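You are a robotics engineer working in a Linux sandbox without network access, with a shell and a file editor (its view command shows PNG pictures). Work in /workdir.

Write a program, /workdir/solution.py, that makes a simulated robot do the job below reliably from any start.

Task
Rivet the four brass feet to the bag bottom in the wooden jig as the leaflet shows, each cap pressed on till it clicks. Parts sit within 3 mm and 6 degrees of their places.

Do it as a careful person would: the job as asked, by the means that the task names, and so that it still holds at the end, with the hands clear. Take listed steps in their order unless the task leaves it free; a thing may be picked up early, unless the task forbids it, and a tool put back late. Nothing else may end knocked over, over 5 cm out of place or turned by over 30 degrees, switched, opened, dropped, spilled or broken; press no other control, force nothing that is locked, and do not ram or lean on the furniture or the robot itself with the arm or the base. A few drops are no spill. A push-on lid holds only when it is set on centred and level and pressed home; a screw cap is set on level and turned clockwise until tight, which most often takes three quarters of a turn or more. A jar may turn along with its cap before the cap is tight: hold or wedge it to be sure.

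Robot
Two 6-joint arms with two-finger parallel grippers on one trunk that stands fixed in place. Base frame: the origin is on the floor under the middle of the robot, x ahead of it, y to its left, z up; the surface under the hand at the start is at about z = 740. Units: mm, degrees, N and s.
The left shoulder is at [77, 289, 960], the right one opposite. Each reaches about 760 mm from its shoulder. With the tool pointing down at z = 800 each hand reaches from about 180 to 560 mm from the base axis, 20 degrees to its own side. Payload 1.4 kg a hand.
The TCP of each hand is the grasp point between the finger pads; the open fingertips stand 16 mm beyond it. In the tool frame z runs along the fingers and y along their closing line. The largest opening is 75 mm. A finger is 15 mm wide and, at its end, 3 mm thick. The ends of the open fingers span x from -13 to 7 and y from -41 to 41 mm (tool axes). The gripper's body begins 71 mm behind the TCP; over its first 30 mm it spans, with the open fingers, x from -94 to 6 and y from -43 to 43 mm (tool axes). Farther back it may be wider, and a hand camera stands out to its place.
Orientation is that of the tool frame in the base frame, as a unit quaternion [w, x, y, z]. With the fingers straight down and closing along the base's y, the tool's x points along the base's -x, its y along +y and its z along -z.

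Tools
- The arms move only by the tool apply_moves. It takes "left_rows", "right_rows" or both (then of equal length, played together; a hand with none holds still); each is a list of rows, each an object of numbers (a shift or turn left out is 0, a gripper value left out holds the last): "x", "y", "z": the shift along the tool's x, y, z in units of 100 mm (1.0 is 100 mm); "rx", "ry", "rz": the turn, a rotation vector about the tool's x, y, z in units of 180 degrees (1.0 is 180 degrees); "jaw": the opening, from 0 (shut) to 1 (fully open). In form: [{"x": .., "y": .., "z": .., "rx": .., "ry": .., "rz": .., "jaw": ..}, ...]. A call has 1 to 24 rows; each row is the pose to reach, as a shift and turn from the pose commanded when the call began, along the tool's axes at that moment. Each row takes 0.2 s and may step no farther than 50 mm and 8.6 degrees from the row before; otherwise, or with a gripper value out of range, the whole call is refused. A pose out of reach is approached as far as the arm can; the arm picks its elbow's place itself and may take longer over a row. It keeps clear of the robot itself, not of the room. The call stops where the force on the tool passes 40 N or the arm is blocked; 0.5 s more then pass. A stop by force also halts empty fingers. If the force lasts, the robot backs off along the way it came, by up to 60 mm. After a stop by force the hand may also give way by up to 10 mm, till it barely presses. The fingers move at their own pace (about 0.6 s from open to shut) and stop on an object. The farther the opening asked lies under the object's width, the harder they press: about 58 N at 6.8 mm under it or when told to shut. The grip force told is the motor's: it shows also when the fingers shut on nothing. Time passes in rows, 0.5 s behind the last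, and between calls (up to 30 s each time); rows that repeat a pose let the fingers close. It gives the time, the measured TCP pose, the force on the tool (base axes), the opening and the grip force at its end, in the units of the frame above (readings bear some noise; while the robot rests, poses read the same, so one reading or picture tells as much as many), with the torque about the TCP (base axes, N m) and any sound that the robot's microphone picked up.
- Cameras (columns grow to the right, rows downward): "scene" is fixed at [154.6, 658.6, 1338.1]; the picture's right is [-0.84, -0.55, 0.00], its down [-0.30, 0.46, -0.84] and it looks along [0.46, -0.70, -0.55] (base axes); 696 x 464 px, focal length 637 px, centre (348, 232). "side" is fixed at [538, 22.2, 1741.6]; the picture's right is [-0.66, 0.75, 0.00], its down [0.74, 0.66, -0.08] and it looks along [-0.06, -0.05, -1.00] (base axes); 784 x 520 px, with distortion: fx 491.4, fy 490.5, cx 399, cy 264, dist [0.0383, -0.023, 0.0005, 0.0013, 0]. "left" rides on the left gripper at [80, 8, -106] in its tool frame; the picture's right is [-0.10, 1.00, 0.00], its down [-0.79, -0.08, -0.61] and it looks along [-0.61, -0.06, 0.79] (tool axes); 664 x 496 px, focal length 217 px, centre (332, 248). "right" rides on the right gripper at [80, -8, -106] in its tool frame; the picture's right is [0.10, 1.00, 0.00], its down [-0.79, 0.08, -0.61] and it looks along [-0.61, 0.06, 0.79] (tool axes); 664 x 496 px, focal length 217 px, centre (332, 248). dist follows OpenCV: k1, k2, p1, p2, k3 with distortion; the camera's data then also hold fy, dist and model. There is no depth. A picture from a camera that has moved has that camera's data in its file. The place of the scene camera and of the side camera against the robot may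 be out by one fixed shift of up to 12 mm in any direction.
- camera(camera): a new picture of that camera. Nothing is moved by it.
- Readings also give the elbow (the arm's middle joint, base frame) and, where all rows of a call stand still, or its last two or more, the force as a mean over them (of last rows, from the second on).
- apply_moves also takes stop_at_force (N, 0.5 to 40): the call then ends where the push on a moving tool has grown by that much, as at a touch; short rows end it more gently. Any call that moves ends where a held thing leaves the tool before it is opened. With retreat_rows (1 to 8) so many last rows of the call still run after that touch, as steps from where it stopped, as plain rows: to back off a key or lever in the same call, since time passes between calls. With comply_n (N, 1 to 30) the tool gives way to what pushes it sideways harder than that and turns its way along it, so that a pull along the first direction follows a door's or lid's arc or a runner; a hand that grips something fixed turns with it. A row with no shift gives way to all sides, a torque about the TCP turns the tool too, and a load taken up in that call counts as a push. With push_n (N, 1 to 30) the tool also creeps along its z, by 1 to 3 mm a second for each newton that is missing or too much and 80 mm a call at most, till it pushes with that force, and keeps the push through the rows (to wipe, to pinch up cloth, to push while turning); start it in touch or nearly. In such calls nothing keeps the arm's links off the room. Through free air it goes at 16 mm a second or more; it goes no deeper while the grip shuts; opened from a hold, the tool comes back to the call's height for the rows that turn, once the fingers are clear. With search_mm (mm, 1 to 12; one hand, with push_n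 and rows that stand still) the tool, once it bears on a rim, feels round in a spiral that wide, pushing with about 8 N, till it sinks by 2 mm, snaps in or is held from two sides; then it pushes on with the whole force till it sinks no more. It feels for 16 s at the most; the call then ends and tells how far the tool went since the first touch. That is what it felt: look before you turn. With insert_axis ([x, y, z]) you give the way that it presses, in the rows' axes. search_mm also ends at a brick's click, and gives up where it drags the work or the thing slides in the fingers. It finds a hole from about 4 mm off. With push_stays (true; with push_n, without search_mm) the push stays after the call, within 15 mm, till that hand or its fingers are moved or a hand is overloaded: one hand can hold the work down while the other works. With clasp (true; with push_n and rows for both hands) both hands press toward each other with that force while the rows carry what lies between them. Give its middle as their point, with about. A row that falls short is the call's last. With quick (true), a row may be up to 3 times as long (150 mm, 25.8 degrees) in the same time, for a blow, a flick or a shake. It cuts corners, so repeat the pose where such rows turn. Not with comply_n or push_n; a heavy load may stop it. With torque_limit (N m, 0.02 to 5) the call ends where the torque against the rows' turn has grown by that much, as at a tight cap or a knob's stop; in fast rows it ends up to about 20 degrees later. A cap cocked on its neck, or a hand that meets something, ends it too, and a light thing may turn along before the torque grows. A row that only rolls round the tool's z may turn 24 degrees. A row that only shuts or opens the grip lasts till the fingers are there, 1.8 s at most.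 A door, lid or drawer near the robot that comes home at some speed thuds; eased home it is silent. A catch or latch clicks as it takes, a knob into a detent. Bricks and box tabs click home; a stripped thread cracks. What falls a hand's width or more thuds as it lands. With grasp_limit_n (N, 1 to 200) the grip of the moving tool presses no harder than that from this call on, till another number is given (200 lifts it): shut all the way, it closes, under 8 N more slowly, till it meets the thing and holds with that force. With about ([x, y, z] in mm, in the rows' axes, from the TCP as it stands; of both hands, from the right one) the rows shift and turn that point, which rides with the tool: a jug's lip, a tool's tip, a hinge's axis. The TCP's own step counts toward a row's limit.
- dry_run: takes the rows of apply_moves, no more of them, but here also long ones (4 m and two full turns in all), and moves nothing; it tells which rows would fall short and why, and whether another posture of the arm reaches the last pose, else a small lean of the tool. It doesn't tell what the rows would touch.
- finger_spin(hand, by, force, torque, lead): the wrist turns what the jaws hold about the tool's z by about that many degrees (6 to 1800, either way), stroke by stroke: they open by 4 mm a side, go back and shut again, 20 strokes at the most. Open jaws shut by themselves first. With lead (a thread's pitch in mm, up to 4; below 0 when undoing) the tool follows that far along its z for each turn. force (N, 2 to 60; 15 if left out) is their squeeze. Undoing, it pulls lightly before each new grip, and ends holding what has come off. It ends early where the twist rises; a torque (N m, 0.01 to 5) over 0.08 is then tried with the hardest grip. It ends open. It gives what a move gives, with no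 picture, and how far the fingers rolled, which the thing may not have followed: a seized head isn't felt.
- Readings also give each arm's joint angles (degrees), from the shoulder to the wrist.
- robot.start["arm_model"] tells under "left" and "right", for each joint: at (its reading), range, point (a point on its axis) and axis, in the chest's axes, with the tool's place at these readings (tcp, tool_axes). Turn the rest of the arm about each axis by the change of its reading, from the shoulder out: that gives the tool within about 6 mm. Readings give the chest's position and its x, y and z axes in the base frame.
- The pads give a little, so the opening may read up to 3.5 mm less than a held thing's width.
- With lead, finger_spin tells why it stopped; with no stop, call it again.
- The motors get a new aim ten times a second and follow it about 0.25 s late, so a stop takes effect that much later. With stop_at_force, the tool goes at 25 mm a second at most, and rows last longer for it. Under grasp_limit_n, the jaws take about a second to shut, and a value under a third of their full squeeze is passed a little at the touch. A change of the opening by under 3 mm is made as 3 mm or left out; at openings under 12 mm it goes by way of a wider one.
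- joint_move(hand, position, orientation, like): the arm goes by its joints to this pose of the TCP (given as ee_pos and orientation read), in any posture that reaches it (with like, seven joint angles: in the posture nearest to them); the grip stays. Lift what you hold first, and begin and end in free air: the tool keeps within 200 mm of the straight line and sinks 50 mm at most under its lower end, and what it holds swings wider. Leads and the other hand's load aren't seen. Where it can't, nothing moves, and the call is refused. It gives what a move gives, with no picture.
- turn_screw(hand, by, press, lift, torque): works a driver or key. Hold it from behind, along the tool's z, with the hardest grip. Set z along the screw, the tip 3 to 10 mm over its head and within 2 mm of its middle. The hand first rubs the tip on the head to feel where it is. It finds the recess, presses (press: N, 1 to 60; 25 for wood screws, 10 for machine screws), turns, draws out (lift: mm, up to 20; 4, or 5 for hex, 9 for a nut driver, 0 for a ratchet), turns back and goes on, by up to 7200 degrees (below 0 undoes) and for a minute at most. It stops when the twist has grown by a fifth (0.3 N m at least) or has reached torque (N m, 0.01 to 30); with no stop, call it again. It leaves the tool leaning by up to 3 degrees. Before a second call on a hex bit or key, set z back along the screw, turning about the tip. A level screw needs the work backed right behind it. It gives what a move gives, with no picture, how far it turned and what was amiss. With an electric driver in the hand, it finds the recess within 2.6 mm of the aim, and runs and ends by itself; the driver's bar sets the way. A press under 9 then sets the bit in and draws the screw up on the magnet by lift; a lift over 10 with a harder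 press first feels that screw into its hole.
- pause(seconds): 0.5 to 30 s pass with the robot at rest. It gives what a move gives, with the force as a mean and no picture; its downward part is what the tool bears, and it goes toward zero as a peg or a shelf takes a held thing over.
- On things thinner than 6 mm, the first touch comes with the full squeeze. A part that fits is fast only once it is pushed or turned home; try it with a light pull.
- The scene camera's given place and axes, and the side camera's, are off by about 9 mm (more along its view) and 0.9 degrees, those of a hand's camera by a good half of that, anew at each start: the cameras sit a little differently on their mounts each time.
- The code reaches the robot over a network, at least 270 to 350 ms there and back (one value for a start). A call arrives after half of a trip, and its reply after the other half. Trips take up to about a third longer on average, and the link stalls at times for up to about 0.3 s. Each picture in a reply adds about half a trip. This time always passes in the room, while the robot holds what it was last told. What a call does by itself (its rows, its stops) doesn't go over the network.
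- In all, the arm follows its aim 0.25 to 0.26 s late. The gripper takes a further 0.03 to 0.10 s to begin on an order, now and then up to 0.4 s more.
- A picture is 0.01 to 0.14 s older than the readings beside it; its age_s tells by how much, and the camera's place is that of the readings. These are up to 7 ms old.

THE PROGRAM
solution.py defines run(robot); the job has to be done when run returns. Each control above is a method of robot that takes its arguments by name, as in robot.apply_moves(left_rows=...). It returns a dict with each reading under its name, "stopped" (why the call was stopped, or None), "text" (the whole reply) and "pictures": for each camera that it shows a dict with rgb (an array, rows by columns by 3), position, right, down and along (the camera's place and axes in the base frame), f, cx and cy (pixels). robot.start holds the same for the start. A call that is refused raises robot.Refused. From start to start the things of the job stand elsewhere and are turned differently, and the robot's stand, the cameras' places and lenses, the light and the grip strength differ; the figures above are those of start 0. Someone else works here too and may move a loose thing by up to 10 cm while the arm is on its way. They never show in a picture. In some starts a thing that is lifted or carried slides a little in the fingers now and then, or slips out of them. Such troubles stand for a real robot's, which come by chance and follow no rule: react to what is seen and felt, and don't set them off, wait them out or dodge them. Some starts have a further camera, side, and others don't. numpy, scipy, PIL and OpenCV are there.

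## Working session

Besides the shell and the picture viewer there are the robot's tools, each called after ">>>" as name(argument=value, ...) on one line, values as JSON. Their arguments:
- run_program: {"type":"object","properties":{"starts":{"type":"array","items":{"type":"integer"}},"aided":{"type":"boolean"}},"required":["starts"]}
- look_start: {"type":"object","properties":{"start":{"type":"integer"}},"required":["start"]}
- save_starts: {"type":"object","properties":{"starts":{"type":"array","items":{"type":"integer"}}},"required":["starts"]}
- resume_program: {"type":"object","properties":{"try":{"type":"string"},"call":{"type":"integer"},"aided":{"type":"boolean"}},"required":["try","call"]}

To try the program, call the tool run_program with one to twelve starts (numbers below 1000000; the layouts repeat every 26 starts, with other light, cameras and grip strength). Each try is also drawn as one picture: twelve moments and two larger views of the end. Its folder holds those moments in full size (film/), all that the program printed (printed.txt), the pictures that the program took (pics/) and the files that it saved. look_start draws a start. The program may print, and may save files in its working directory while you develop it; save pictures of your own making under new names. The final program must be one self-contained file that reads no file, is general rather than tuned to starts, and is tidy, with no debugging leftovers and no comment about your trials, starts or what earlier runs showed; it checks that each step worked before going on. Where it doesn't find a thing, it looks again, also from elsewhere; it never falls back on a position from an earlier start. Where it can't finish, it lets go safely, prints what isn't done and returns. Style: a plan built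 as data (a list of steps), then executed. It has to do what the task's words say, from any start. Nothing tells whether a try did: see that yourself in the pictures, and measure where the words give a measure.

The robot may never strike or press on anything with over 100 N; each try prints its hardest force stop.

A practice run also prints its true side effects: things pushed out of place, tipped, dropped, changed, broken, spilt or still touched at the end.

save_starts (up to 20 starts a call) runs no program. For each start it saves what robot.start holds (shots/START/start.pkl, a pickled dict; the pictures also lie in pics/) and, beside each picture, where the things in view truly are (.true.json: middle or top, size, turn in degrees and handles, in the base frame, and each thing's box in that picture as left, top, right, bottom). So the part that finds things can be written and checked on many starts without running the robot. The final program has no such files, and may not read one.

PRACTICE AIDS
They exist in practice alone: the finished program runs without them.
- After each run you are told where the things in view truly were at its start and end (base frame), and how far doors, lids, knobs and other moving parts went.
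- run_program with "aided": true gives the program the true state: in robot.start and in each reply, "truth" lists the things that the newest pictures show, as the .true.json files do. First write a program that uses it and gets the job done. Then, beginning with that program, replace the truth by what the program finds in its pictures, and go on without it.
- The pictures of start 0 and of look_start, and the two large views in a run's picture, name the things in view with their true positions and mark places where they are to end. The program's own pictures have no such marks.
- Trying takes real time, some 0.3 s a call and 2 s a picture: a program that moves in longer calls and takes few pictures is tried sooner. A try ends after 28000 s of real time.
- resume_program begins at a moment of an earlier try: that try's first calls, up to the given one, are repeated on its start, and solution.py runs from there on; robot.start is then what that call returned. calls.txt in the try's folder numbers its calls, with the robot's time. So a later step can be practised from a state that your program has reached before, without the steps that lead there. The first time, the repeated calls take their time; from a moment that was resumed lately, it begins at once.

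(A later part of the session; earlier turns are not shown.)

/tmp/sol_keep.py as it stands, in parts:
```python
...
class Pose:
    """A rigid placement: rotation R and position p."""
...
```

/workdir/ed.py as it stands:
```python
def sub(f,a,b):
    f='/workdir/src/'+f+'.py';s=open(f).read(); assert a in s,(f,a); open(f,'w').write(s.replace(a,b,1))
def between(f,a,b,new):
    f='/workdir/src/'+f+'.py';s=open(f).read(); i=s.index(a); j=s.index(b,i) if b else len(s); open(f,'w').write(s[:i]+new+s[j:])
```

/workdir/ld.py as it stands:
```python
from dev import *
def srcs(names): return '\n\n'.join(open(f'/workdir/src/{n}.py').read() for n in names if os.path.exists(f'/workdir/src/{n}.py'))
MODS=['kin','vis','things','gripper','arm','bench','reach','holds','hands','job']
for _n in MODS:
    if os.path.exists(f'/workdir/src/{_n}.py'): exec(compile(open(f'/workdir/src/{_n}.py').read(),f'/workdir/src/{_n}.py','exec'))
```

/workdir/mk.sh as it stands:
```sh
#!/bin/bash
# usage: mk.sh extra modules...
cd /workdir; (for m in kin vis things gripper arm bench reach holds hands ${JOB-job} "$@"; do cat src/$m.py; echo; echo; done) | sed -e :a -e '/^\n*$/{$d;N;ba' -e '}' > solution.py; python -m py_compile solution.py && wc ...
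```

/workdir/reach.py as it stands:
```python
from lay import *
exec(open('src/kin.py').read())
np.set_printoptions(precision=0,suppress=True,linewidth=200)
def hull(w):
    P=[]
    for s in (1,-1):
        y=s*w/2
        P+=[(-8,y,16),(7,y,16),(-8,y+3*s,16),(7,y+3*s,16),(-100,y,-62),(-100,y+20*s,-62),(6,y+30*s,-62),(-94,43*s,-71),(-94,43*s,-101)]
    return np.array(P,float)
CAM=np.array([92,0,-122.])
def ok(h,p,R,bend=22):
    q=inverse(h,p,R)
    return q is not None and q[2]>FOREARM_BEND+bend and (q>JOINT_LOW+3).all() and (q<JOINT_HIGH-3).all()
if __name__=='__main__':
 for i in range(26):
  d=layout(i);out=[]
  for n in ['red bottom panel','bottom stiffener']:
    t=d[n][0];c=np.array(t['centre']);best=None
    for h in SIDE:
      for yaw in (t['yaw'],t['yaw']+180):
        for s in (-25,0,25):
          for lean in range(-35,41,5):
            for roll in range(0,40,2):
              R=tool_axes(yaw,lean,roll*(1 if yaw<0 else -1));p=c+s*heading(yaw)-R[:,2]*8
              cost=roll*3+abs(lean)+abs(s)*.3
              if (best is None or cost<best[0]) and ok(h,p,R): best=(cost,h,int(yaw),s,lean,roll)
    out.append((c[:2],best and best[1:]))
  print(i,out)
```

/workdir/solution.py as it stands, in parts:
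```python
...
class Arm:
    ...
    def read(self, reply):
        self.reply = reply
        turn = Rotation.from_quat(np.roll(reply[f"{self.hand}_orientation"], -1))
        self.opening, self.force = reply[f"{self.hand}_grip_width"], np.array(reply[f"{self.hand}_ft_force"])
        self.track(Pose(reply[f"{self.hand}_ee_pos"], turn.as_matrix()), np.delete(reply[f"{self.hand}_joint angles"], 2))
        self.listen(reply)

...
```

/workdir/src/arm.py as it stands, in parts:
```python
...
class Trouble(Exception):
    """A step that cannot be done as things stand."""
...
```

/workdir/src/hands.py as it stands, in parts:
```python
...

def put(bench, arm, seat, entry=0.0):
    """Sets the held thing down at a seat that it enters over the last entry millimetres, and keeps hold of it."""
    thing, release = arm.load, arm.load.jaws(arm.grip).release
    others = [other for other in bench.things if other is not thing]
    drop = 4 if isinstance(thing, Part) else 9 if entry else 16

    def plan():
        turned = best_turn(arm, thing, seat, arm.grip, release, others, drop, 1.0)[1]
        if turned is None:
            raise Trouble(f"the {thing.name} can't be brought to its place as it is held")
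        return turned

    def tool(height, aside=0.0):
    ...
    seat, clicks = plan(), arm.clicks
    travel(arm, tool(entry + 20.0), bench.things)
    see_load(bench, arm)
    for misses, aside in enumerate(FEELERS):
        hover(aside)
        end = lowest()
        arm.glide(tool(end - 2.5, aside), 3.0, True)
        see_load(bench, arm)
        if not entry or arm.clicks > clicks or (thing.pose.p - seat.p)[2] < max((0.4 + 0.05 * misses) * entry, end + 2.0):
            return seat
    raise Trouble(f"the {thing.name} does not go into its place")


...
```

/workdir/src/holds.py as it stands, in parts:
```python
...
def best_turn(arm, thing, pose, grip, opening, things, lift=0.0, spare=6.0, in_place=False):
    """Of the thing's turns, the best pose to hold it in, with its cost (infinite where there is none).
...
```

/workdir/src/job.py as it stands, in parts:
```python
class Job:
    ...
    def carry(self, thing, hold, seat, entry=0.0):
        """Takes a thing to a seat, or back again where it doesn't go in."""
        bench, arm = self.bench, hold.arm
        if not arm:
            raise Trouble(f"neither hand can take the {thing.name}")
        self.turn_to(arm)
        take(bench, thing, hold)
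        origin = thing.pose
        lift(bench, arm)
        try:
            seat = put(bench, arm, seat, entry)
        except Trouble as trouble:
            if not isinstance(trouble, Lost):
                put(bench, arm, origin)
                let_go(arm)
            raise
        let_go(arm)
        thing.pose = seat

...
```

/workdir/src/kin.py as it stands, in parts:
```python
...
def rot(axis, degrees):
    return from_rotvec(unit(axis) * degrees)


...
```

```bash
cd /workdir; cat src/things.py src/reach.py
```

```text
ANY, DARK, BRIGHT = (0.0, 0.0, 0.0), (-0.33, -0.33, -0.33), (0.33, 0.33, 0.33)
WOOD, PALE_WOOD = (0.55, 0.0, -1.0), (0.6, 0.3, -0.3)
RED, BRASS = (0.5, -0.9, 0.0), (0.3, 0.5, -0.95)
HOLES = np.array([(x, y, 0.0) for y in (16.0, -16.0) for x in (75.0, -75.0)])
Jaws = namedtuple("Jaws", "approach width release")


class Slab:
    """An upright prism whose outline is a rounded rectangle or a circle."""

    def __init__(self, length, width, radius, bottom, top, x=0.0, y=0.0):
        self.half, self.radius = np.array([length, width]) / 2, radius
        self.bottom, self.top, self.at = bottom, top, np.array([x, y, 0.0])
        self.outline, self.out = ring(radius, 12 + 2 * int(radius)) if length == 2 * radius else rounded_outline(length, width, radius)
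        self.outline = self.outline + self.at

    def distance(self, points):
        flat = np.abs(points[..., :2] - self.at[:2]) - self.half + self.radius
        across = np.linalg.norm(np.maximum(flat, 0), axis=-1) + np.minimum(flat.max(axis=-1), 0) - self.radius
        along = np.maximum(self.bottom - points[..., 2], points[..., 2] - self.top)
        return np.hypot(np.maximum(across, 0), np.maximum(along, 0)) + np.minimum(np.maximum(across, along), 0)

    def corners(self):
        return np.vstack([self.outline + UP * self.bottom, self.outline + UP * self.top])

    def facing(self, eye):
        """How squarely the wall at each outline point faces the eye."""
        sight = eye - self.outline - UP * self.top
        return np.sum(sight * self.out, axis=1) / np.linalg.norm(sight, axis=1)

    def silhouette(self, eye, tint):
        wall, along = self.facing(eye) > 0, np.cross(UP, self.out)
        top = Edges(self.outline + UP * self.top, along, np.where(wall[:, None], -UP, -self.out), tint)
        bottom = Edges(self.outline + UP * self.bottom, along, np.where(wall[:, None], UP, -self.out), tint)
        return top[wall != (eye[2] > self.top)] + bottom[wall != (eye[2] < self.bottom)]

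    def flanks(self, eye, tint):
        """The two lines at which a round slab's wall turns out of sight."""
        range_ = max(np.linalg.norm(eye[:2]), self.radius)
        heights = np.arange(self.bottom + 1.5, self.top - 1.0, 1.5 * np.linalg.norm(eye) / range_)[range_ > 0.4 * abs(eye[2])].ravel()
        outs = [heading(math.degrees(math.atan2(eye[1], eye[0]) + side * math.acos(self.radius / range_))) for side in (1, -1)]
        left, right = (Edges(self.radius * out + np.outer(heights, UP), UP, -out, tint) for out in outs)
        return left + right


def disc(radius, bottom, top):
    return Slab(2 * radius, 2 * radius, radius, bottom, top)


def is_endwise(grip):
    """Whether the fingers close along the held thing's own upright axis."""
    return abs(grip.R[1, 2]) > 0.7


class Thing:
    """Something on the table: slabs at a pose."""
    slabs = ()

    def __init__(self, pose, slabs=None):
        self.pose = pose
        self.slabs = slabs or self.slabs
        self.hull = np.vstack([slab.corners() for slab in self.slabs])
        self.extent = np.linalg.norm(self.hull, axis=1).max()

    def distance(self, points, pose=None):
        local = (pose or self.pose).inv()(points)
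        return np.min([slab.distance(local) for slab in self.slabs], axis=0)

    def jaws(self, grip):
        """The openings at which the fingers come to the thing in a grip, hold it and leave it."""
        return self.endwise if is_endwise(grip) else self.crosswise

    def squeezed(self, grip):
        """How the thing sits in a grip once the pads have squared it."""
        if not is_endwise(grip):
            return grip
        across = np.sign(grip.R[1, 2]) * np.array([0.0, 1.0, 0.0])
        turn = from_rotvec(np.degrees(np.cross(grip.R[:, 2], across)))
        return Pose(grip.p * (1.0, 0.0, 1.0) - across * self.height / 2, turn @ grip.R)

    @property
    def tilt(self):
        return math.degrees(math.acos(np.clip(self.pose.R[2, 2], -1, 1)))


class Jig(Thing):
    """Its origin is the middle of its top."""
    name, height, pocket_radius, pocket_depth = "jig", 16.0, 9.55, 5.35
    slabs = (Slab(219.2, 74.55, 5.0, -15.4, -0.25),)

    def edges(self, eye, up):
        slab = self.slabs[0]
        sight = eye - slab.outline
        slant = np.degrees(np.arctan2(np.sum(sight * slab.out, axis=1), sight[:, 2]))
        edges = level_edges(slab.outline + 0.75 * slab.out + 0.5 * UP, -slab.out, WOOD)[(slant < -3.0) & (slant > -58.0)]
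        edges = edges + Edges(slab.outline + UP * slab.bottom, np.cross(UP, slab.out), UP, WOOD)[slant > 12.0]
        edges = edges + level_edges(slab.outline + UP * slab.top, -slab.out, BRIGHT)[slab.facing(eye) > 0.3]
        for hole in HOLES:
            rim, out = ring(self.pocket_radius, 24, hole)
            floor = level_edges(rim - UP * self.pocket_depth, -out, BRIGHT)
            edges = edges + level_edges(rim, out, BRIGHT) + floor[np.sum((eye - rim) * out, axis=1) < -0.5 * eye[2]]
        return edges


class Plate(Thing):
    """Its origin is the middle of its underside."""
    turns, squeeze = (0.0, 180.0), 15.0

    def edges(self, eye, up):
        edges = self.outline_edges(eye)
        for hole in HOLES:
            edges = edges + level_edges(*ring(3.6, 10, hole + UP * self.height), self.hole_tint)
        return edges


class Panel(Plate):
    name, width, height, hole_tint = "red panel", 57.6, 3.0, (0.6, 0.0, 0.0)
    crosswise, endwise, seat_height, entry = Jaws(75.0, width, 68.0), Jaws(17.0, height, 70.0), 8.3, 15.0
    slabs = (Slab(199.4, 57.2, 12.3, 0.0, height),)

    def outline_edges(self, eye):
        return self.slabs[0].silhouette(eye, RED)

    @staticmethod
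    def has_colour(colours):
        return colours[..., 0] > 1.9 * colours[..., 1]


class Stiffener(Plate):
    name, width, height, hole_tint = "stiffener", 49.6, 4.0, ANY
    crosswise, endwise, seat_height, entry = Jaws(68.0, width, 60.0), Jaws(18.0, height, 70.0), 11.2, 12.0
    slabs = (Slab(183.2, 49.4, 7.0, 0.0, height),)

    def outline_edges(self, eye):
        slab = self.slabs[0]
        top, facing = slab.outline + UP * self.height, slab.facing(eye)
        return level_edges(top, -slab.out, BRIGHT)[facing > 0.25] + level_edges(top, -slab.out, ANY)[facing < 0.05]

    @staticmethod
    def has_colour(colours):
        return (colours.max(axis=-1) < 0.78 * GREY) & (colours[..., 0] < 1.1 * colours[..., 2])


class Rest(Thing):
    """The two rails and the bar that carry the plates; its origin is the middle of its top."""
    name, width, height = "rest", 10.0, 0.0
    crosswise, squeeze, turns = Jaws(28.0, width, 24.0), 40.0, (0.0,)
    slabs = (Slab(width, 150.0, 1.0, -14.0, 0.0, x=-45.0), Slab(width, 150.0, 1.0, -14.0, 0.0, x=45.0), Slab(90.0, 10.0, 1.0, -14.0, -8.0))

    home = None

    def edges(self, eye, up):
        left, right = (level_edges(rail.outline, -rail.out, PALE_WOOD) for rail in self.slabs[:2])
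        return left + right

    @property
    def shelf(self):
        """The place for a plate at its near end."""
        return self.pose @ Pose((0.0, -45.0, 0.0))

    def carries(self, thing):
        return isinstance(thing, Plate) and bool(np.all(np.abs(self.pose.inv()(thing.pose.p)) < (45.0, 75.0, 3.0)))


class Part(Thing):
    """A small round part.  Where it stands, the fingertips reach down to pinch_height; where it lies, they take it at a waist.

    Each waist is a height on its axis and the leans against that axis at which the fingers fit there."""
    turns = range(-180, 180, 15)

    def stances(self):
        """The ways it can come to rest on a level top whose middle is the origin."""
        turns = [rot(UP, yaw) @ rot([0, 1, 0], tilt) for tilt in self.resting_tilts for yaw in range(0, 360 if tilt % 180 else 1, 30)]
        return [Pose(-R[:, 2] * (1.0, 1.0, 0.0) * self.slabs[0].top / 2 - UP * (self.hull @ R[2]).min() * (R[2, 2] < 0.9), R) for R in turns]

    def tumbles(self, pose):
        """A pose with its axis pointing every way from the middle of its body."""
        middle = Pose(UP * self.slabs[0].top / 2)
        turns = [rot(UP, yaw) @ rot([0, 1, 0], tilt) for tilt in range(0, self.resting_tilts[-1] + 1, 18)
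                 for yaw in np.linspace(0.0, 360.0, 1 + int(18 * math.sin(math.radians(tilt))), endpoint=False)]
        return [Pose(pose(middle.p), R) @ middle.inv() for R in turns]

    @property
    def upright(self):
        return self.tilt < 16.0


class Foot(Part):
    """Its origin is the middle of its sole."""
    name, shoulder, height = "foot", 14.0, 29.0
    crosswise, endwise, squeeze, seat_height, entry = Jaws(26.0, 6.0, 21.0), Jaws(42.0, height, 38.0), 30.0, -5.8, 5.8
    pinch_height, resting_tilts, aslant_doubt = 18.0, (0, 90), 0.06
    waists, bodywise = ((8.5, range(-175, 180, 5)), (22.5, range(0, 91, 5))), Jaws(32.0, 18.0, 28.0)
    slabs = (disc(9.0, 0.0, shoulder), disc(3.0, shoulder, height))
    sole, shaft = disc(8.6, 1.2, shoulder), disc(2.9, shoulder, height - 2.0)
    tip, tip_radius = UP * (height - 2.7), 2.7

    def jaws(self, grip):
        return self.bodywise if not is_endwise(grip) and grip.inv()(PAD_MIDDLE)[2] < self.shoulder else super().jaws(grip)

    def edges(self, eye, up):
        body, post = self.slabs
        sight = unit(eye)
        rays = sight * np.arange(1.5, 30.0, 2.0)[:, None]
        sole, rim = self.sole.silhouette(eye, BRASS), body.silhouette(eye, BRASS)
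        edges = sole[sole.points[:, 2] < 5.0] + rim[rim.points[:, 2] > 5.0] + body.flanks(eye, BRASS)
        if eye[2] > self.shoulder:
            edges = edges + level_edges(body.outline + UP * self.shoulder, -body.out, ANY)[body.facing(eye) > 0.3]
        out = ring(1.0, 12)[0] @ np.linalg.svd(sight[None])[2][::-1]
        stem = self.shaft.flanks(eye, BRASS) + Edges(self.tip + self.tip_radius * out, np.cross(sight, out), -out, BRASS)[out[:, 2] > 0.1]
        return (edges[post.distance(edges.points[:, None] + np.vstack([rays, -rays])).min(axis=1) > 0.7]
                + stem[body.distance(stem.points[:, None] + np.vstack([rays, -rays])).min(axis=1) > 0.7])

    def skin(self, eye):
        return ring(5.0, 8, UP * self.shoulder * 0.7)[0]

    @staticmethod
    def has_colour(colours):
        return colours[..., 1] - colours[..., 2] > 0.3 * colours[..., 1]


class Cap(Part):
    """Its origin is the middle of its mouth."""
    name, height = "cap", 12.0
    crosswise, endwise, squeeze, seat_height, entry = Jaws(30.0, 16.0, 24.0), Jaws(25.0, height, 21.0), 40.0, 15.2, 8.0
    pinch_height, resting_tilts, aslant_doubt = 2.5, (0, 90, 122, 180), 0.13
    waists = ((5.5, range(-175, 180, 5)),)
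    slabs = (disc(7.9, 0.2, 9.5), disc(6.0, 9.5, height + 0.1))

    def gleam(self, eye, up):
        """The edges of the band in which the wall mirrors the ceiling when the cap lies on its side."""
        body, crown = self.slabs
        middle = unit(unit(up * (1.0, 1.0, 0.0)) + unit(eye * (1.0, 1.0, 0.0)))
        out = np.array([rot(UP, angle) @ middle for angle in range(-36, 37, 9)])
        ends = [(body.radius, 0.0, UP), (body.radius, body.top + 0.2, -UP), (crown.radius, crown.top, -UP)]
        arcs = [Edges(radius * out + UP * z, np.cross(UP, out), inward, BRIGHT) for radius, z, inward in ends]
        sides = [Edges(body.radius * side + np.outer(np.arange(1.0, 9.1, 1.0), UP), UP, middle - side, BRIGHT) for side in out[[0, -1]]]
        return sum(arcs + sides[1:], sides[0])

    def edges(self, eye, up):
        body, crown = self.slabs
        facing = body.facing(eye)
        edges = body.flanks(eye, ANY) + level_edges(body.outline + UP * body.top, -body.out, ANY)[facing > -0.25]
        edges = edges + level_edges(body.outline + UP * body.bottom, -body.out, ANY)[(facing > 0.3) | (eye[2] < 0.0)]
        if eye[2] > self.height:
            edges = edges + level_edges(crown.outline + UP * crown.top, -crown.out, ANY)
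        elif eye[2] < 0.0:
            edges = edges + level_edges(*ring(3.2, 10), ANY)
        return edges if abs(up[2]) > 0.25 else edges[edges.points @ up > 1.0] + self.gleam(eye, up)

    def skin(self, eye):
        return ring(4.8, 8, UP * self.height * (eye[2] > self.height / 2))[0]

    @staticmethod
    def has_colour(colours):
        return np.ptp(colours, axis=-1) < 0.16 * colours.mean(axis=-1) + 6.0


def unhidden(points, eye, things):
    """Which points have none of these things at them or in front of them."""
    clear = np.ones(len(points), bool)
    sight = eye - points
    sight /= np.linalg.norm(sight, axis=1, keepdims=True)
    for thing in things:
        ahead = np.maximum(np.sum((thing.pose.p - points) * sight, axis=1), 0.0)
        near = clear & (np.linalg.norm(points + ahead[:, None] * sight - thing.pose.p, axis=1) < thing.extent + 2.0)
        depth = np.full(near.sum(), 1.0)
        for _ in range(12 if near.any() else 0):
            gap = thing.distance(points[near] + depth[:, None] * sight[near])
            clear[near] &= gap > np.minimum(0.25 * depth - 0.5, 1.0)
            depth += np.maximum(gap, 1.0)
    return clear


def visible_edges(view, thing, others, pose=None):
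    """The edges of a thing that the view shows, in the thing's own frame."""
    pose = pose or thing.pose
    edges = thing.edges(pose.inv()(view.pose.p), pose.R[2])
    edges = edges[view.sees(view.project(pose(edges.points)))]
    return edges[unhidden(pose(edges.points), view.pose.p, [other for other in others if other is not thing])]


def fit_thing(views, thing, base, others, sigma, reaches, start=None):
    """The pose near base at which the thing's edges lie on those of the views, the share met and how many there were."""
    count = [0]

    def sights(x):
        pose = base.moved(x[:3], x[3:])
        seen = [(view, visible_edges(view, thing, others, pose)) for view in views]
        count[0] = sum(len(edges) for _, edges in seen)
        return [(view, edges.placed(pose), lambda y, v=view, e=edges: v.project(base.moved(y[:3], y[3:])(e.points)))
                for view, edges in seen]

    x, _, share = fit_edges(sights, sigma, reaches, start)
    return base.moved(x[:3], x[3:]), share, count[0]


def shift_scores(view, thing, pose, shifts, blur=0.8):
    """How well the view shows the thing's edges at each of these shifts of a pose (0 to 1)."""
    edges = thing.edges(pose.inv()(view.pose.p), pose.R[2]).placed(pose)
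    edges = edges[::1 + len(edges) // 100]
    return view.edge_scores(view.project(edges.points + shifts[:, None]), edges.in_picture(view)[1], edges.tint, blur)


def evidence(view, thing, others, pose):
    """How many more of the thing's edge points the view shows at a pose than chance would."""
    edges = visible_edges(view, thing, others, pose).placed(pose)
    if not len(edges):
        return 0.0
    uv, normal = edges.in_picture(view)
    return (view.edge_scores(uv[None], normal, edges.tint)[0] - 0.3) * len(edges)


def colour_share(views, part, pose):
    """How much of a part at a pose has its colour in the views."""
    return np.mean([part.has_colour(view.sample(view.project(pose(part.skin(pose.inv()(view.pose.p)))))) for view in views])


def best_pose(views, thing, poses, shifts, blur=0.8):
    """Of these poses, each with these shifts, the one at which the views show the thing best, and how well."""
    scores = np.array([np.mean([shift_scores(view, thing, pose, shifts, blur) for view in views], axis=0) for pose in poses])
    k, j = np.unravel_index(scores.argmax(), scores.shape)
    return poses[k].moved(shifts[j]), float(scores[k, j])


def likeliest(views, thing, poses, shifts, count, blur=1.2):
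    """So many of these poses, each at its best shift, the best first; and the score of that one."""
    finds = sorted((best_pose(views, thing, [pose], shifts, blur) for pose in poses), key=lambda find: -find[1])
    return [pose for pose, _ in finds[:count]], finds[0][1]


def cube(reach, step):
    """Shifts through a ball."""
    return np.vstack([grid(math.sqrt(reach ** 2 - z ** 2), step) + UP * z for z in np.arange(-int(reach / step), int(reach / step) + 1) * step])


def grid(reach, step, axes=np.eye(3)[:2]):
    """Shifts over a disc of the plane of two axes."""
    ticks = np.arange(-int(reach / step), int(reach / step) + 1) * step
    plane = np.stack(np.meshgrid(ticks, ticks), axis=-1).reshape(-1, 2)
    return plane[np.linalg.norm(plane, axis=1) <= reach] @ axes
SIGHT_LINE = rot([0, 1, 0], -13.0) @ UP
ASIDE, RESTING = np.array([300.0, 430.0, 930.0]), np.array([310.0, 170.0, 940.0])


def gap_between(points, things, need=0.0, table=40.0):
    """The least distance from these points to the things, less what each point needs; distances over table don't matter."""
    need, gap = need * np.ones(len(points)), table
    for thing in things:
        near = ((np.linalg.norm(points - thing.pose.p, axis=1) - need < thing.extent + gap)
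                & (points[:, 2] - need < thing.pose(thing.hull)[:, 2].max() + gap))
        if near.any():
            gap = min(gap, (thing.distance(points[near]) - need[near]).min())
    return gap


def clearance(points, things):
    """The least distance from these points to the table and the things."""
    return gap_between(points, things, 0.0, points[:, 2].min() - TABLE_Z)


def azimuth(arm, point):
    x, y, _ = point - arm_base(arm.hand)
    return math.degrees(math.atan2(y, x))


def outline_of(arm, opening=None):
    """Points of the gripper and of what it holds, in the tool frame."""
    points = gripper_points(max(arm.opening, arm.jaw) if opening is None else opening)
    return np.vstack([points, arm.grip(arm.load.hull)]) if arm.load else points


def raised(arm, pose, height):
    """Joint readings for the pose lifted to a height, and drawn toward the shoulder as far as reach demands."""
    inward = -heading(azimuth(arm, pose.p))
    rise = max(height - pose.p[2], 0.0)
    choices = (arm.joints(pose.moved(UP * rise + inward * rise * share)) for share in (0.0, 0.15, 0.4, 0.8))
    return next((q for q in choices if q is not None), None)


def rise(arm, height, way=UP):
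    q = raised(arm, arm.tool.moved((way - UP) * height), arm.tool.p[2] + way[2] * height)
    if q is not None:
        arm.follow([q], 12.0, True)


def travel(arm, goal, things, margin=15.0):
    """Takes the tool to a pose through free air, over the things if need be."""
    things = [thing for thing in things if thing is not arm.load]
    points, here, end = outline_of(arm), arm.tool, arm.joints(goal)
    if end is None:
        raise Trouble(f"the {arm.hand} arm does not reach")
    room = [clearance(pose(points), things) - 1.0 for pose in (here, goal)]

    def clear(start, stop):
        for q in arm.between(start, stop, 12.0):
            pose = arm.calibration.tool(q, 0.0)
            wanted = min(margin, *(gap + 0.25 * np.linalg.norm(pose.p - at.p) for gap, at in zip(room, (here, goal))))
            if clearance(pose(points), things) < wanted - 1.0:
                return False
        return True

    for height in TABLE_Z + np.array([0.0, 75.0, 100.0, 130.0, 170.0]):
        stops = [arm.q] + [raised(arm, pose, height) for pose in (here, goal) if pose.p[2] < height - 5.0] + [end]
        if all(q is not None for q in stops) and all(clear(*leg) for leg in zip(stops, stops[1:])):
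            return arm.follow(stops[1:], 30.0)
    raise Trouble(f"no free way for the {arm.hand} arm")


def viewpoint(arm, target, distance, things, swing=0.0, lean=15.0):
    """A tool pose that shows the target clear of the fingers, about as swung from the arm's plane and as leant as asked."""
    points = outline_of(arm)
    choices = [(0.4 * abs(s - swing) + abs(l - lean), s, l) for s in range(-75, 76, 15) for l in range(-10, 46, 5)]
    for _, s, l in sorted(choices):
        R = tool_axes(azimuth(arm, target) + s * SIDE[arm.hand], l)
        pose = Pose(target - R @ (distance * SIGHT_LINE + arm.calibration.mount.p), R)
        if arm.joints(pose, 12.0) is not None and clearance(pose(points), [t for t in things if t is not arm.load]) > 25.0:
            return pose
    return None


def park(arm, things, place=ASIDE):
    place = place * (1.0, SIDE[arm.hand], 1.0)
    if np.linalg.norm(arm.tool.p - place) > 60.0:
        travel(arm, Pose(place, tool_axes(azimuth(arm, place))), things)
```

```bash
cd /workdir; cp -r src src_044; cat > /tmp/e.py <<'EOF'
import sys; sys.path.insert(0,'/workdir')
from ed import *
sub('hands','''def put(bench, arm, seat, entry=0.0):
    """Sets the held thing down at a seat that it enters over the last entry millimetres, and keeps hold of it."""
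''','''def put(bench, arm, place, entry=0.0):
    """Sets the held thing down at a place that it enters over the last entry millimetres, and keeps hold of it."""
''')
sub('hands','''        turned = best_turn(arm, thing, seat, arm.grip, release, others, drop, 1.0)[1]
        if turned is None:
            raise Trouble(f"the {thing.name} can't be brought to its place as it is held")
        return turned
''','''        for tilt in (0.0, 12.0, -12.0) if isinstance(thing, Part) and not entry else (0.0,):
            turned = best_turn(arm, thing, place @ Pose(R=rot(arm.grip.R[1], tilt)), arm.grip, release, others, drop, 1.0)[1]
            if turned:
                return turned
        raise Trouble(f"the {thing.name} can't be brought to its place as it is held")
''')
sub('hands','''end + 2.0):
            return seat
''','''end + 2.0):
            return
''')
sub('job','''            seat = put(bench, arm, seat, entry)
''','''            put(bench, arm, seat, entry)
''')
EOF
python /tmp/e.py; grep -n "put(" src/*.py; cat st.py; cat src/devlog.py; ls runs/044_start66 | head -80; grep -n "can't be" runs/044_start66/log.txt
```

```text
src/hands.py:119:def put(bench, arm, place, entry=0.0):
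src/job.py:100:            put(bench, arm, seat, entry)
src/job.py:103:                put(bench, arm, origin)
from ld import *
import sys,types
_M=sys.modules['solmod']=types.ModuleType('solmod');_M.__dict__.update({k:v for k,v in globals().items() if isinstance(v,type)})
def state(run,n):
    return pickle.load(open(f'/workdir/runs/{run}/state_{n}.pkl','rb'))[0]
import pickle, traceback, time as _time
np.set_printoptions(precision=2, suppress=True, linewidth=220)
_LOG = open('log.txt', 'w')
_S = dict(n=0, depth=0, view=None, bench=None, pic=0, job=None)
def LOG(*a):
    print(' ' * _S['depth'] + ' '.join(str(x) for x in a), file=_LOG, flush=True)
def TRUTH():
    t = _S.get('truth')
    t = t.get('things', t) if isinstance(t, dict) else t or []
    LOG('TRUTH', [(x['name'][-9:], x['centre'], x.get('yaw'), x.get('tilt')) for x in t if any(w in x['name'] for w in ('foot', 'cap', 'bottom', 'rest'))])
def _overlay():
    v, b = _S['view'], _S['bench']
    if v is None: return
    _S['view'] = None
    im = cv2.resize(np.clip(v.image[:380], 0, 255).astype(np.uint8), None, fx=2, fy=2, interpolation=cv2.INTER_CUBIC)
    for t in b.things:
        if hasattr(t, 'edges'):
            for p in v.project(visible_edges(v, t, b.things).placed(t.pose).points):
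                cv2.circle(im, (int((p[0] * 2 + .5) * 16), int((p[1] * 2 + .5) * 16)), 11, (0, 255, 0), -1, cv2.LINE_AA, 4)
    cv2.imwrite('o_%03d.jpg' % _S['n'], im[..., ::-1], [1, 88])
    _VIEWS.append(dict(truth=_S.get('truth'), n=_S['n'], pic=_S['pic'], p=v.pose.p, R=v.pose.R, hidden=np.packbits(v.hidden), things=[(type(t).__name__, t.pose.p.copy(), t.pose.R.copy()) for t in b.things]))
_VIEWS = []; _WR = []
class _Proxy:
    def __init__(s, r): s.r = r; s.start = r.start; s.Refused = r.Refused
    def __getattr__(s, name):
        def call(**k):
            _overlay(); _S['n'] += 1
            rep = getattr(s.r, name)(**k)
            if name == 'camera':
                _S['pic'] += 1
                _S['truth'] = rep.get('truth')
                if 'heard' in rep['text']: LOG('CAMERA #%d' % _S['n'], [x for x in rep['text'].split('\n') if 'heard' in x])
            else:
                _WR.append((_S['n'], name, {a: b for a, b in k.items() if not a.endswith('rows')}, {a: b for a, b in rep.items() if a.startswith(('left_', 'right_'))}, [(a.hand, a.aim.p, a.aim.R) for a in _S['job'].arms], k.get('left_rows', [0])[-1], k.get('right_rows', [0])[-1]))
                h = 'left' if 'left_rows' in k else k.get('hand', 'right')
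                o = {a: b for a, b in k.items() if not a.endswith('rows') and a not in ('hand', 'like', 'orientation')}
                extra = [x for x in rep['text'].split('\n') if not x.startswith(('left_', 'right_', 't:', 'chest', 'truth', 'left joints', 'right joints'))]
                _S['last'] = '#%d t%.0f F%s w%.1f g%.0f' % (_S['n'], rep['t'], np.array(rep[h + '_ft_force']).round(), rep[h + '_grip_width'], rep[h + '_grip_force'])
                if o or rep['stopped'] or extra: LOG('CALL', _S['last'], {a: (np.round(b, 2).tolist()) for a, b in o.items()}, extra, rep[h + '_ee_pos'])
            return rep
        return call
def _wrap(owner, name, before=None, after=None):
    ns = owner if isinstance(owner, dict) else None
    f = ns[name] if ns else getattr(owner, name)
    def g(*a, **k):
        if before: LOG(before(*a, **k))
        _S['depth'] += 1 if before else 0
        try: r = f(*a, **k)
        except Trouble as e:
            LOG('!!', name, repr(e)); raise
        finally: _S['depth'] -= 1 if before else 0
        if after:
            t = after(r, *a, **k)
            if t: LOG(t)
        return r
    if ns: ns[name] = g
    else: setattr(owner, name, g)
def _tl(T): return 'lean%.0f roll%.0f yaw%.0f' % (math.degrees(math.asin(-T.R[2, 0])), math.degrees(math.asin(T.R[2, 1])), (T.yaw + 360) % 360 - 180)
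def _look(r, b, arm, *a, **k):
    _S['view'], _S['bench'] = r, b
    return 'look #%d %s' % (_S['n'], 'anchored' if getattr(r, 'anchored', 0) else '')
_G = globals()
_wrap(Bench, 'look', None, _look)
_wrap(Bench, 'fit_camera', None, lambda r, b, v, *a: '  cam %s share %.2f n%d' % (r[0], r[2], r[3]))
_wrap(Arm, 'glide', None, lambda r, arm, goal, *a, **k: 'glide %s to %s err %s' % (_S['last'], goal.p.round(1), goal.offset_to(arm.tool)))
_wrap(Arm, 'play', None, lambda r, arm, *a, **k: 'push %s %s' % (_S['last'], arm.tool.p) if arm.force[2] > 7 else None)
_wrap(_G, 'press_home', lambda b, h: 'PRESS %s cost %.1f %s' % (h.arm.hand, h.cost, _tl(h.pose @ h.grip.inv())))
_wrap(Bench, 'find_stray', None, lambda r, *a: 'stray %s' % (r and (r.pose.p.round(1), r.pose.R[:, 2], round(r.tilt)),))
_wrap(_G, 'fit_thing', None, lambda r, views, thing, base, *a, **k: '  fit %s %s d%s share %.2f n%d' % (thing.name, r[0].p.round(1), thing.pose.offset_to(r[0]), r[1], r[2]) if len(views) <= 2 and _S['depth'] > 1 else None)
_wrap(_G, 'take', lambda b, thing, h: 'TAKE %s %s at %s cost %.1f %s grip %s q %s' % (h.arm.hand, thing.name, thing.pose.p.round(), h.cost, _tl(h.pose @ h.grip.inv()), h.grip.p.round(1), h.arm.joints(h.pose @ h.grip.inv()).round()))
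_wrap(_G, 'put', lambda b, arm, seat, *a: 'PUT %s at %s' % (arm.load.name, seat.p.round(1)))
_wrap(_G, 'slide', lambda b, s, way, h: 'SLIDE to %s' % b.rest.home.offset_to(way[-1]).round())
_wrap(_G, 'see_load', None, lambda r, b, arm, *a: '  load at %s tilt %.1f grip %s' % (arm.load.pose.p.round(1), arm.load.tilt, arm.grip.p))
_wrap(Job, 'confirm', lambda j, arm, t, seat: 'confirm', lambda r, j, arm, t, seat: 'CONFIRMED %s %s tilt %.1f' % (t.name, t.pose.p - seat.p, t.tilt))
_wrap(Job, 'recover', lambda j, t: 'RECOVER #%d %r' % (_S['n'], t), lambda *a: TRUTH())
_wrap(Job, 'standing', None, lambda r, j, k: 'standing %s' % [(p.pose.p.round().tolist(), round(p.tilt)) for p in r])
import sys as _sys, types as _types, base64 as _b64
_M = _sys.modules['solmod'] = _types.ModuleType('solmod')
for _k, _v in list(_G.items()):
    if isinstance(_v, type) and _v.__module__ == Pose.__module__ and _k != 'Pose' : _v.__module__ = 'solmod'; setattr(_M, _k, _v)
Pose.__module__ = 'solmod'; _M.Pose = Pose
def _save(j, s):
    keep = [(a.robot, a.reply) for a in j.arms]
    for a in j.arms: a.robot, a.reply = None, {k: v for k, v in a.reply.items() if k not in ('pictures', 'truth')}
    pickle.dump((j, PLAN.index(s)), open('state_%d.pkl' % _S['n'], 'wb'))
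    for a, k in zip(j.arms, keep): a.robot, a.reply = k
def _begin(j, s, *a):
    _S['job'] = j; _S['step'] = s; _save(j, s)
    return '== %s #%d' % (s.goal, _S['n'])
_wrap(_G, 'attempt', _begin)
_wrap(Job, 'recover', None, lambda r, j, t: _save(j, _S['step']))
_run = run

def run(robot):
    pickle.dump(robot.start, open('start.pkl', 'wb'))
    t0 = _time.process_time()
    proxy = _Proxy(robot)
    if 'RESUME' in _G:
        job, first = pickle.loads(_b64.b64decode(RESUME))
        for a in job.arms: a.robot, a.balks = proxy, getattr(a, 'balks', [])
        _G['Job'] = lambda robot: job
        PLAN[:] = PLAN[first:] if not STEPS else PLAN[first:first + STEPS] + PLAN[-1:]
        _S['n'] = FIRST_CALL
    try: _run(proxy)
    except Exception:
        LOG(traceback.format_exc()); print(traceback.format_exc()[-300:])
    TRUTH(); _overlay(); pickle.dump(_VIEWS, open('views.pkl', 'wb')); pickle.dump(_WR, open('wrench.pkl', 'wb'))
    print('calls', _S['n'], 'cpu %.0f' % (_time.process_time() - t0))
calls.txt
film
film.png
log.txt
o_003.jpg
o_005.jpg
o_007.jpg
o_009.jpg
o_011.jpg
o_013.jpg
o_015.jpg
o_017.jpg
o_019.jpg
o_022.jpg
o_024.jpg
o_026.jpg
o_028.jpg
o_030.jpg
o_032.jpg
o_034.jpg
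o_036.jpg
o_038.jpg
o_040.jpg
o_043.jpg
o_045.jpg
o_047.jpg
o_049.jpg
o_052.jpg
o_056.jpg
o_058.jpg
o_061.jpg
o_063.jpg
o_066.jpg
o_068.jpg
o_070.jpg
o_072.jpg
o_076.jpg
o_080.jpg
o_082.jpg
o_085.jpg
o_087.jpg
o_090.jpg
o_092.jpg
o_094.jpg
o_096.jpg
o_100.jpg
o_104.jpg
o_106.jpg
o_109.jpg
o_111.jpg
o_114.jpg
o_116.jpg
o_118.jpg
o_120.jpg
o_123.jpg
o_127.jpg
o_129.jpg
o_132.jpg
o_134.jpg
o_137.jpg
o_139.jpg
o_142.jpg
o_144.jpg
o_148.jpg
o_150.jpg
o_152.jpg
o_154.jpg
o_156.jpg
o_161.jpg
o_163.jpg
o_166.jpg
o_168.jpg
o_170.jpg
o_172.jpg
o_178.jpg
o_182.jpg
o_184.jpg
o_186.jpg
o_188.jpg
o_191.jpg
573:  !! put Trouble("the cap can't be brought to its place as it is held")
575:  !! put Trouble("the cap can't be brought to its place as it is held")
576: RECOVER #332 Trouble("the cap can't be brought to its place as it is held")
608:  !! put Trouble("the cap can't be brought to its place as it is held")
610:  !! put Trouble("the cap can't be brought to its place as it is held")
611: RECOVER #355 Trouble("the cap can't be brought to its place as it is held")
```

```bash
cd /workdir; ./mk.sh; python - <<'EOF'
import ast,re,collections
src=open('solution.py').read()
t=ast.parse(src)
defs=set()
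for n in ast.walk(t):
    if isinstance(n,(ast.FunctionDef,ast.ClassDef)): defs.add(n.name)
    elif isinstance(n,ast.Name) and isinstance(n.ctx,ast.Store): defs.add(n.id)
    elif isinstance(n,ast.Attribute) and isinstance(n.ctx,ast.Store): defs.add(n.attr)
    elif isinstance(n,ast.alias): defs.add(n.asname or n.name)
used=collections.Counter()
for n in ast.walk(t):
    if isinstance(n,ast.Name) and isinstance(n.ctx,ast.Load): used[n.id]+=1
    elif isinstance(n,ast.Attribute) and isinstance(n.ctx,ast.Load): used[n.attr]+=1
print([d for d in defs if not used[d] and not d.startswith('__')])
# unused params / locals
for f in ast.walk(t):
    if isinstance(f,ast.FunctionDef):
        loads={n.id for n in ast.walk(f) if isinstance(n,ast.Name) and isinstance(n.ctx,ast.Load)}
        st={n.id for n in ast.walk(f) if isinstance(n,ast.Name) and isinstance(n.ctx,ast.Store)}|{a.arg for a in f.args.args}
        u=st-loads-{'_','self'}
        if u: print(f.name,f.lineno,u)
print(max(map(len,src.split('\n'))), sum(len(l)>150 for l in src.split('\n')))
print([l for l in src.split('\n') if '#' in l])
EOF
head -12 solution.py; ./mk.sh devlog
```

```text
2220 solution.py
['run', '_']
edges 411 {'up'}
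edges 429 {'up'}
edges 472 {'eye', 'up'}
edges 521 {'up'}
skin 534 {'eye'}
find_plates 1221 {'count'}
hover 1782 {'seat'}
164 10
[]
import math
from collections import namedtuple

import cv2
import numpy as np
from scipy import ndimage
from scipy.spatial.transform import Rotation

UP = np.array([0.0, 0.0, 1.0])
SIDE = {"left": 1.0, "right": -1.0}
SHOULDER_Z, SHOULDER_OUT, UPPER_ARM, FOREARM, FOREARM_BEND, WRIST = 960.0, 20.0, 264.0, 252.23, 13.76, 74.0
WRIST_TO_TCP = np.array([44.0, 0.0, 166.3])
2330 solution.py
```

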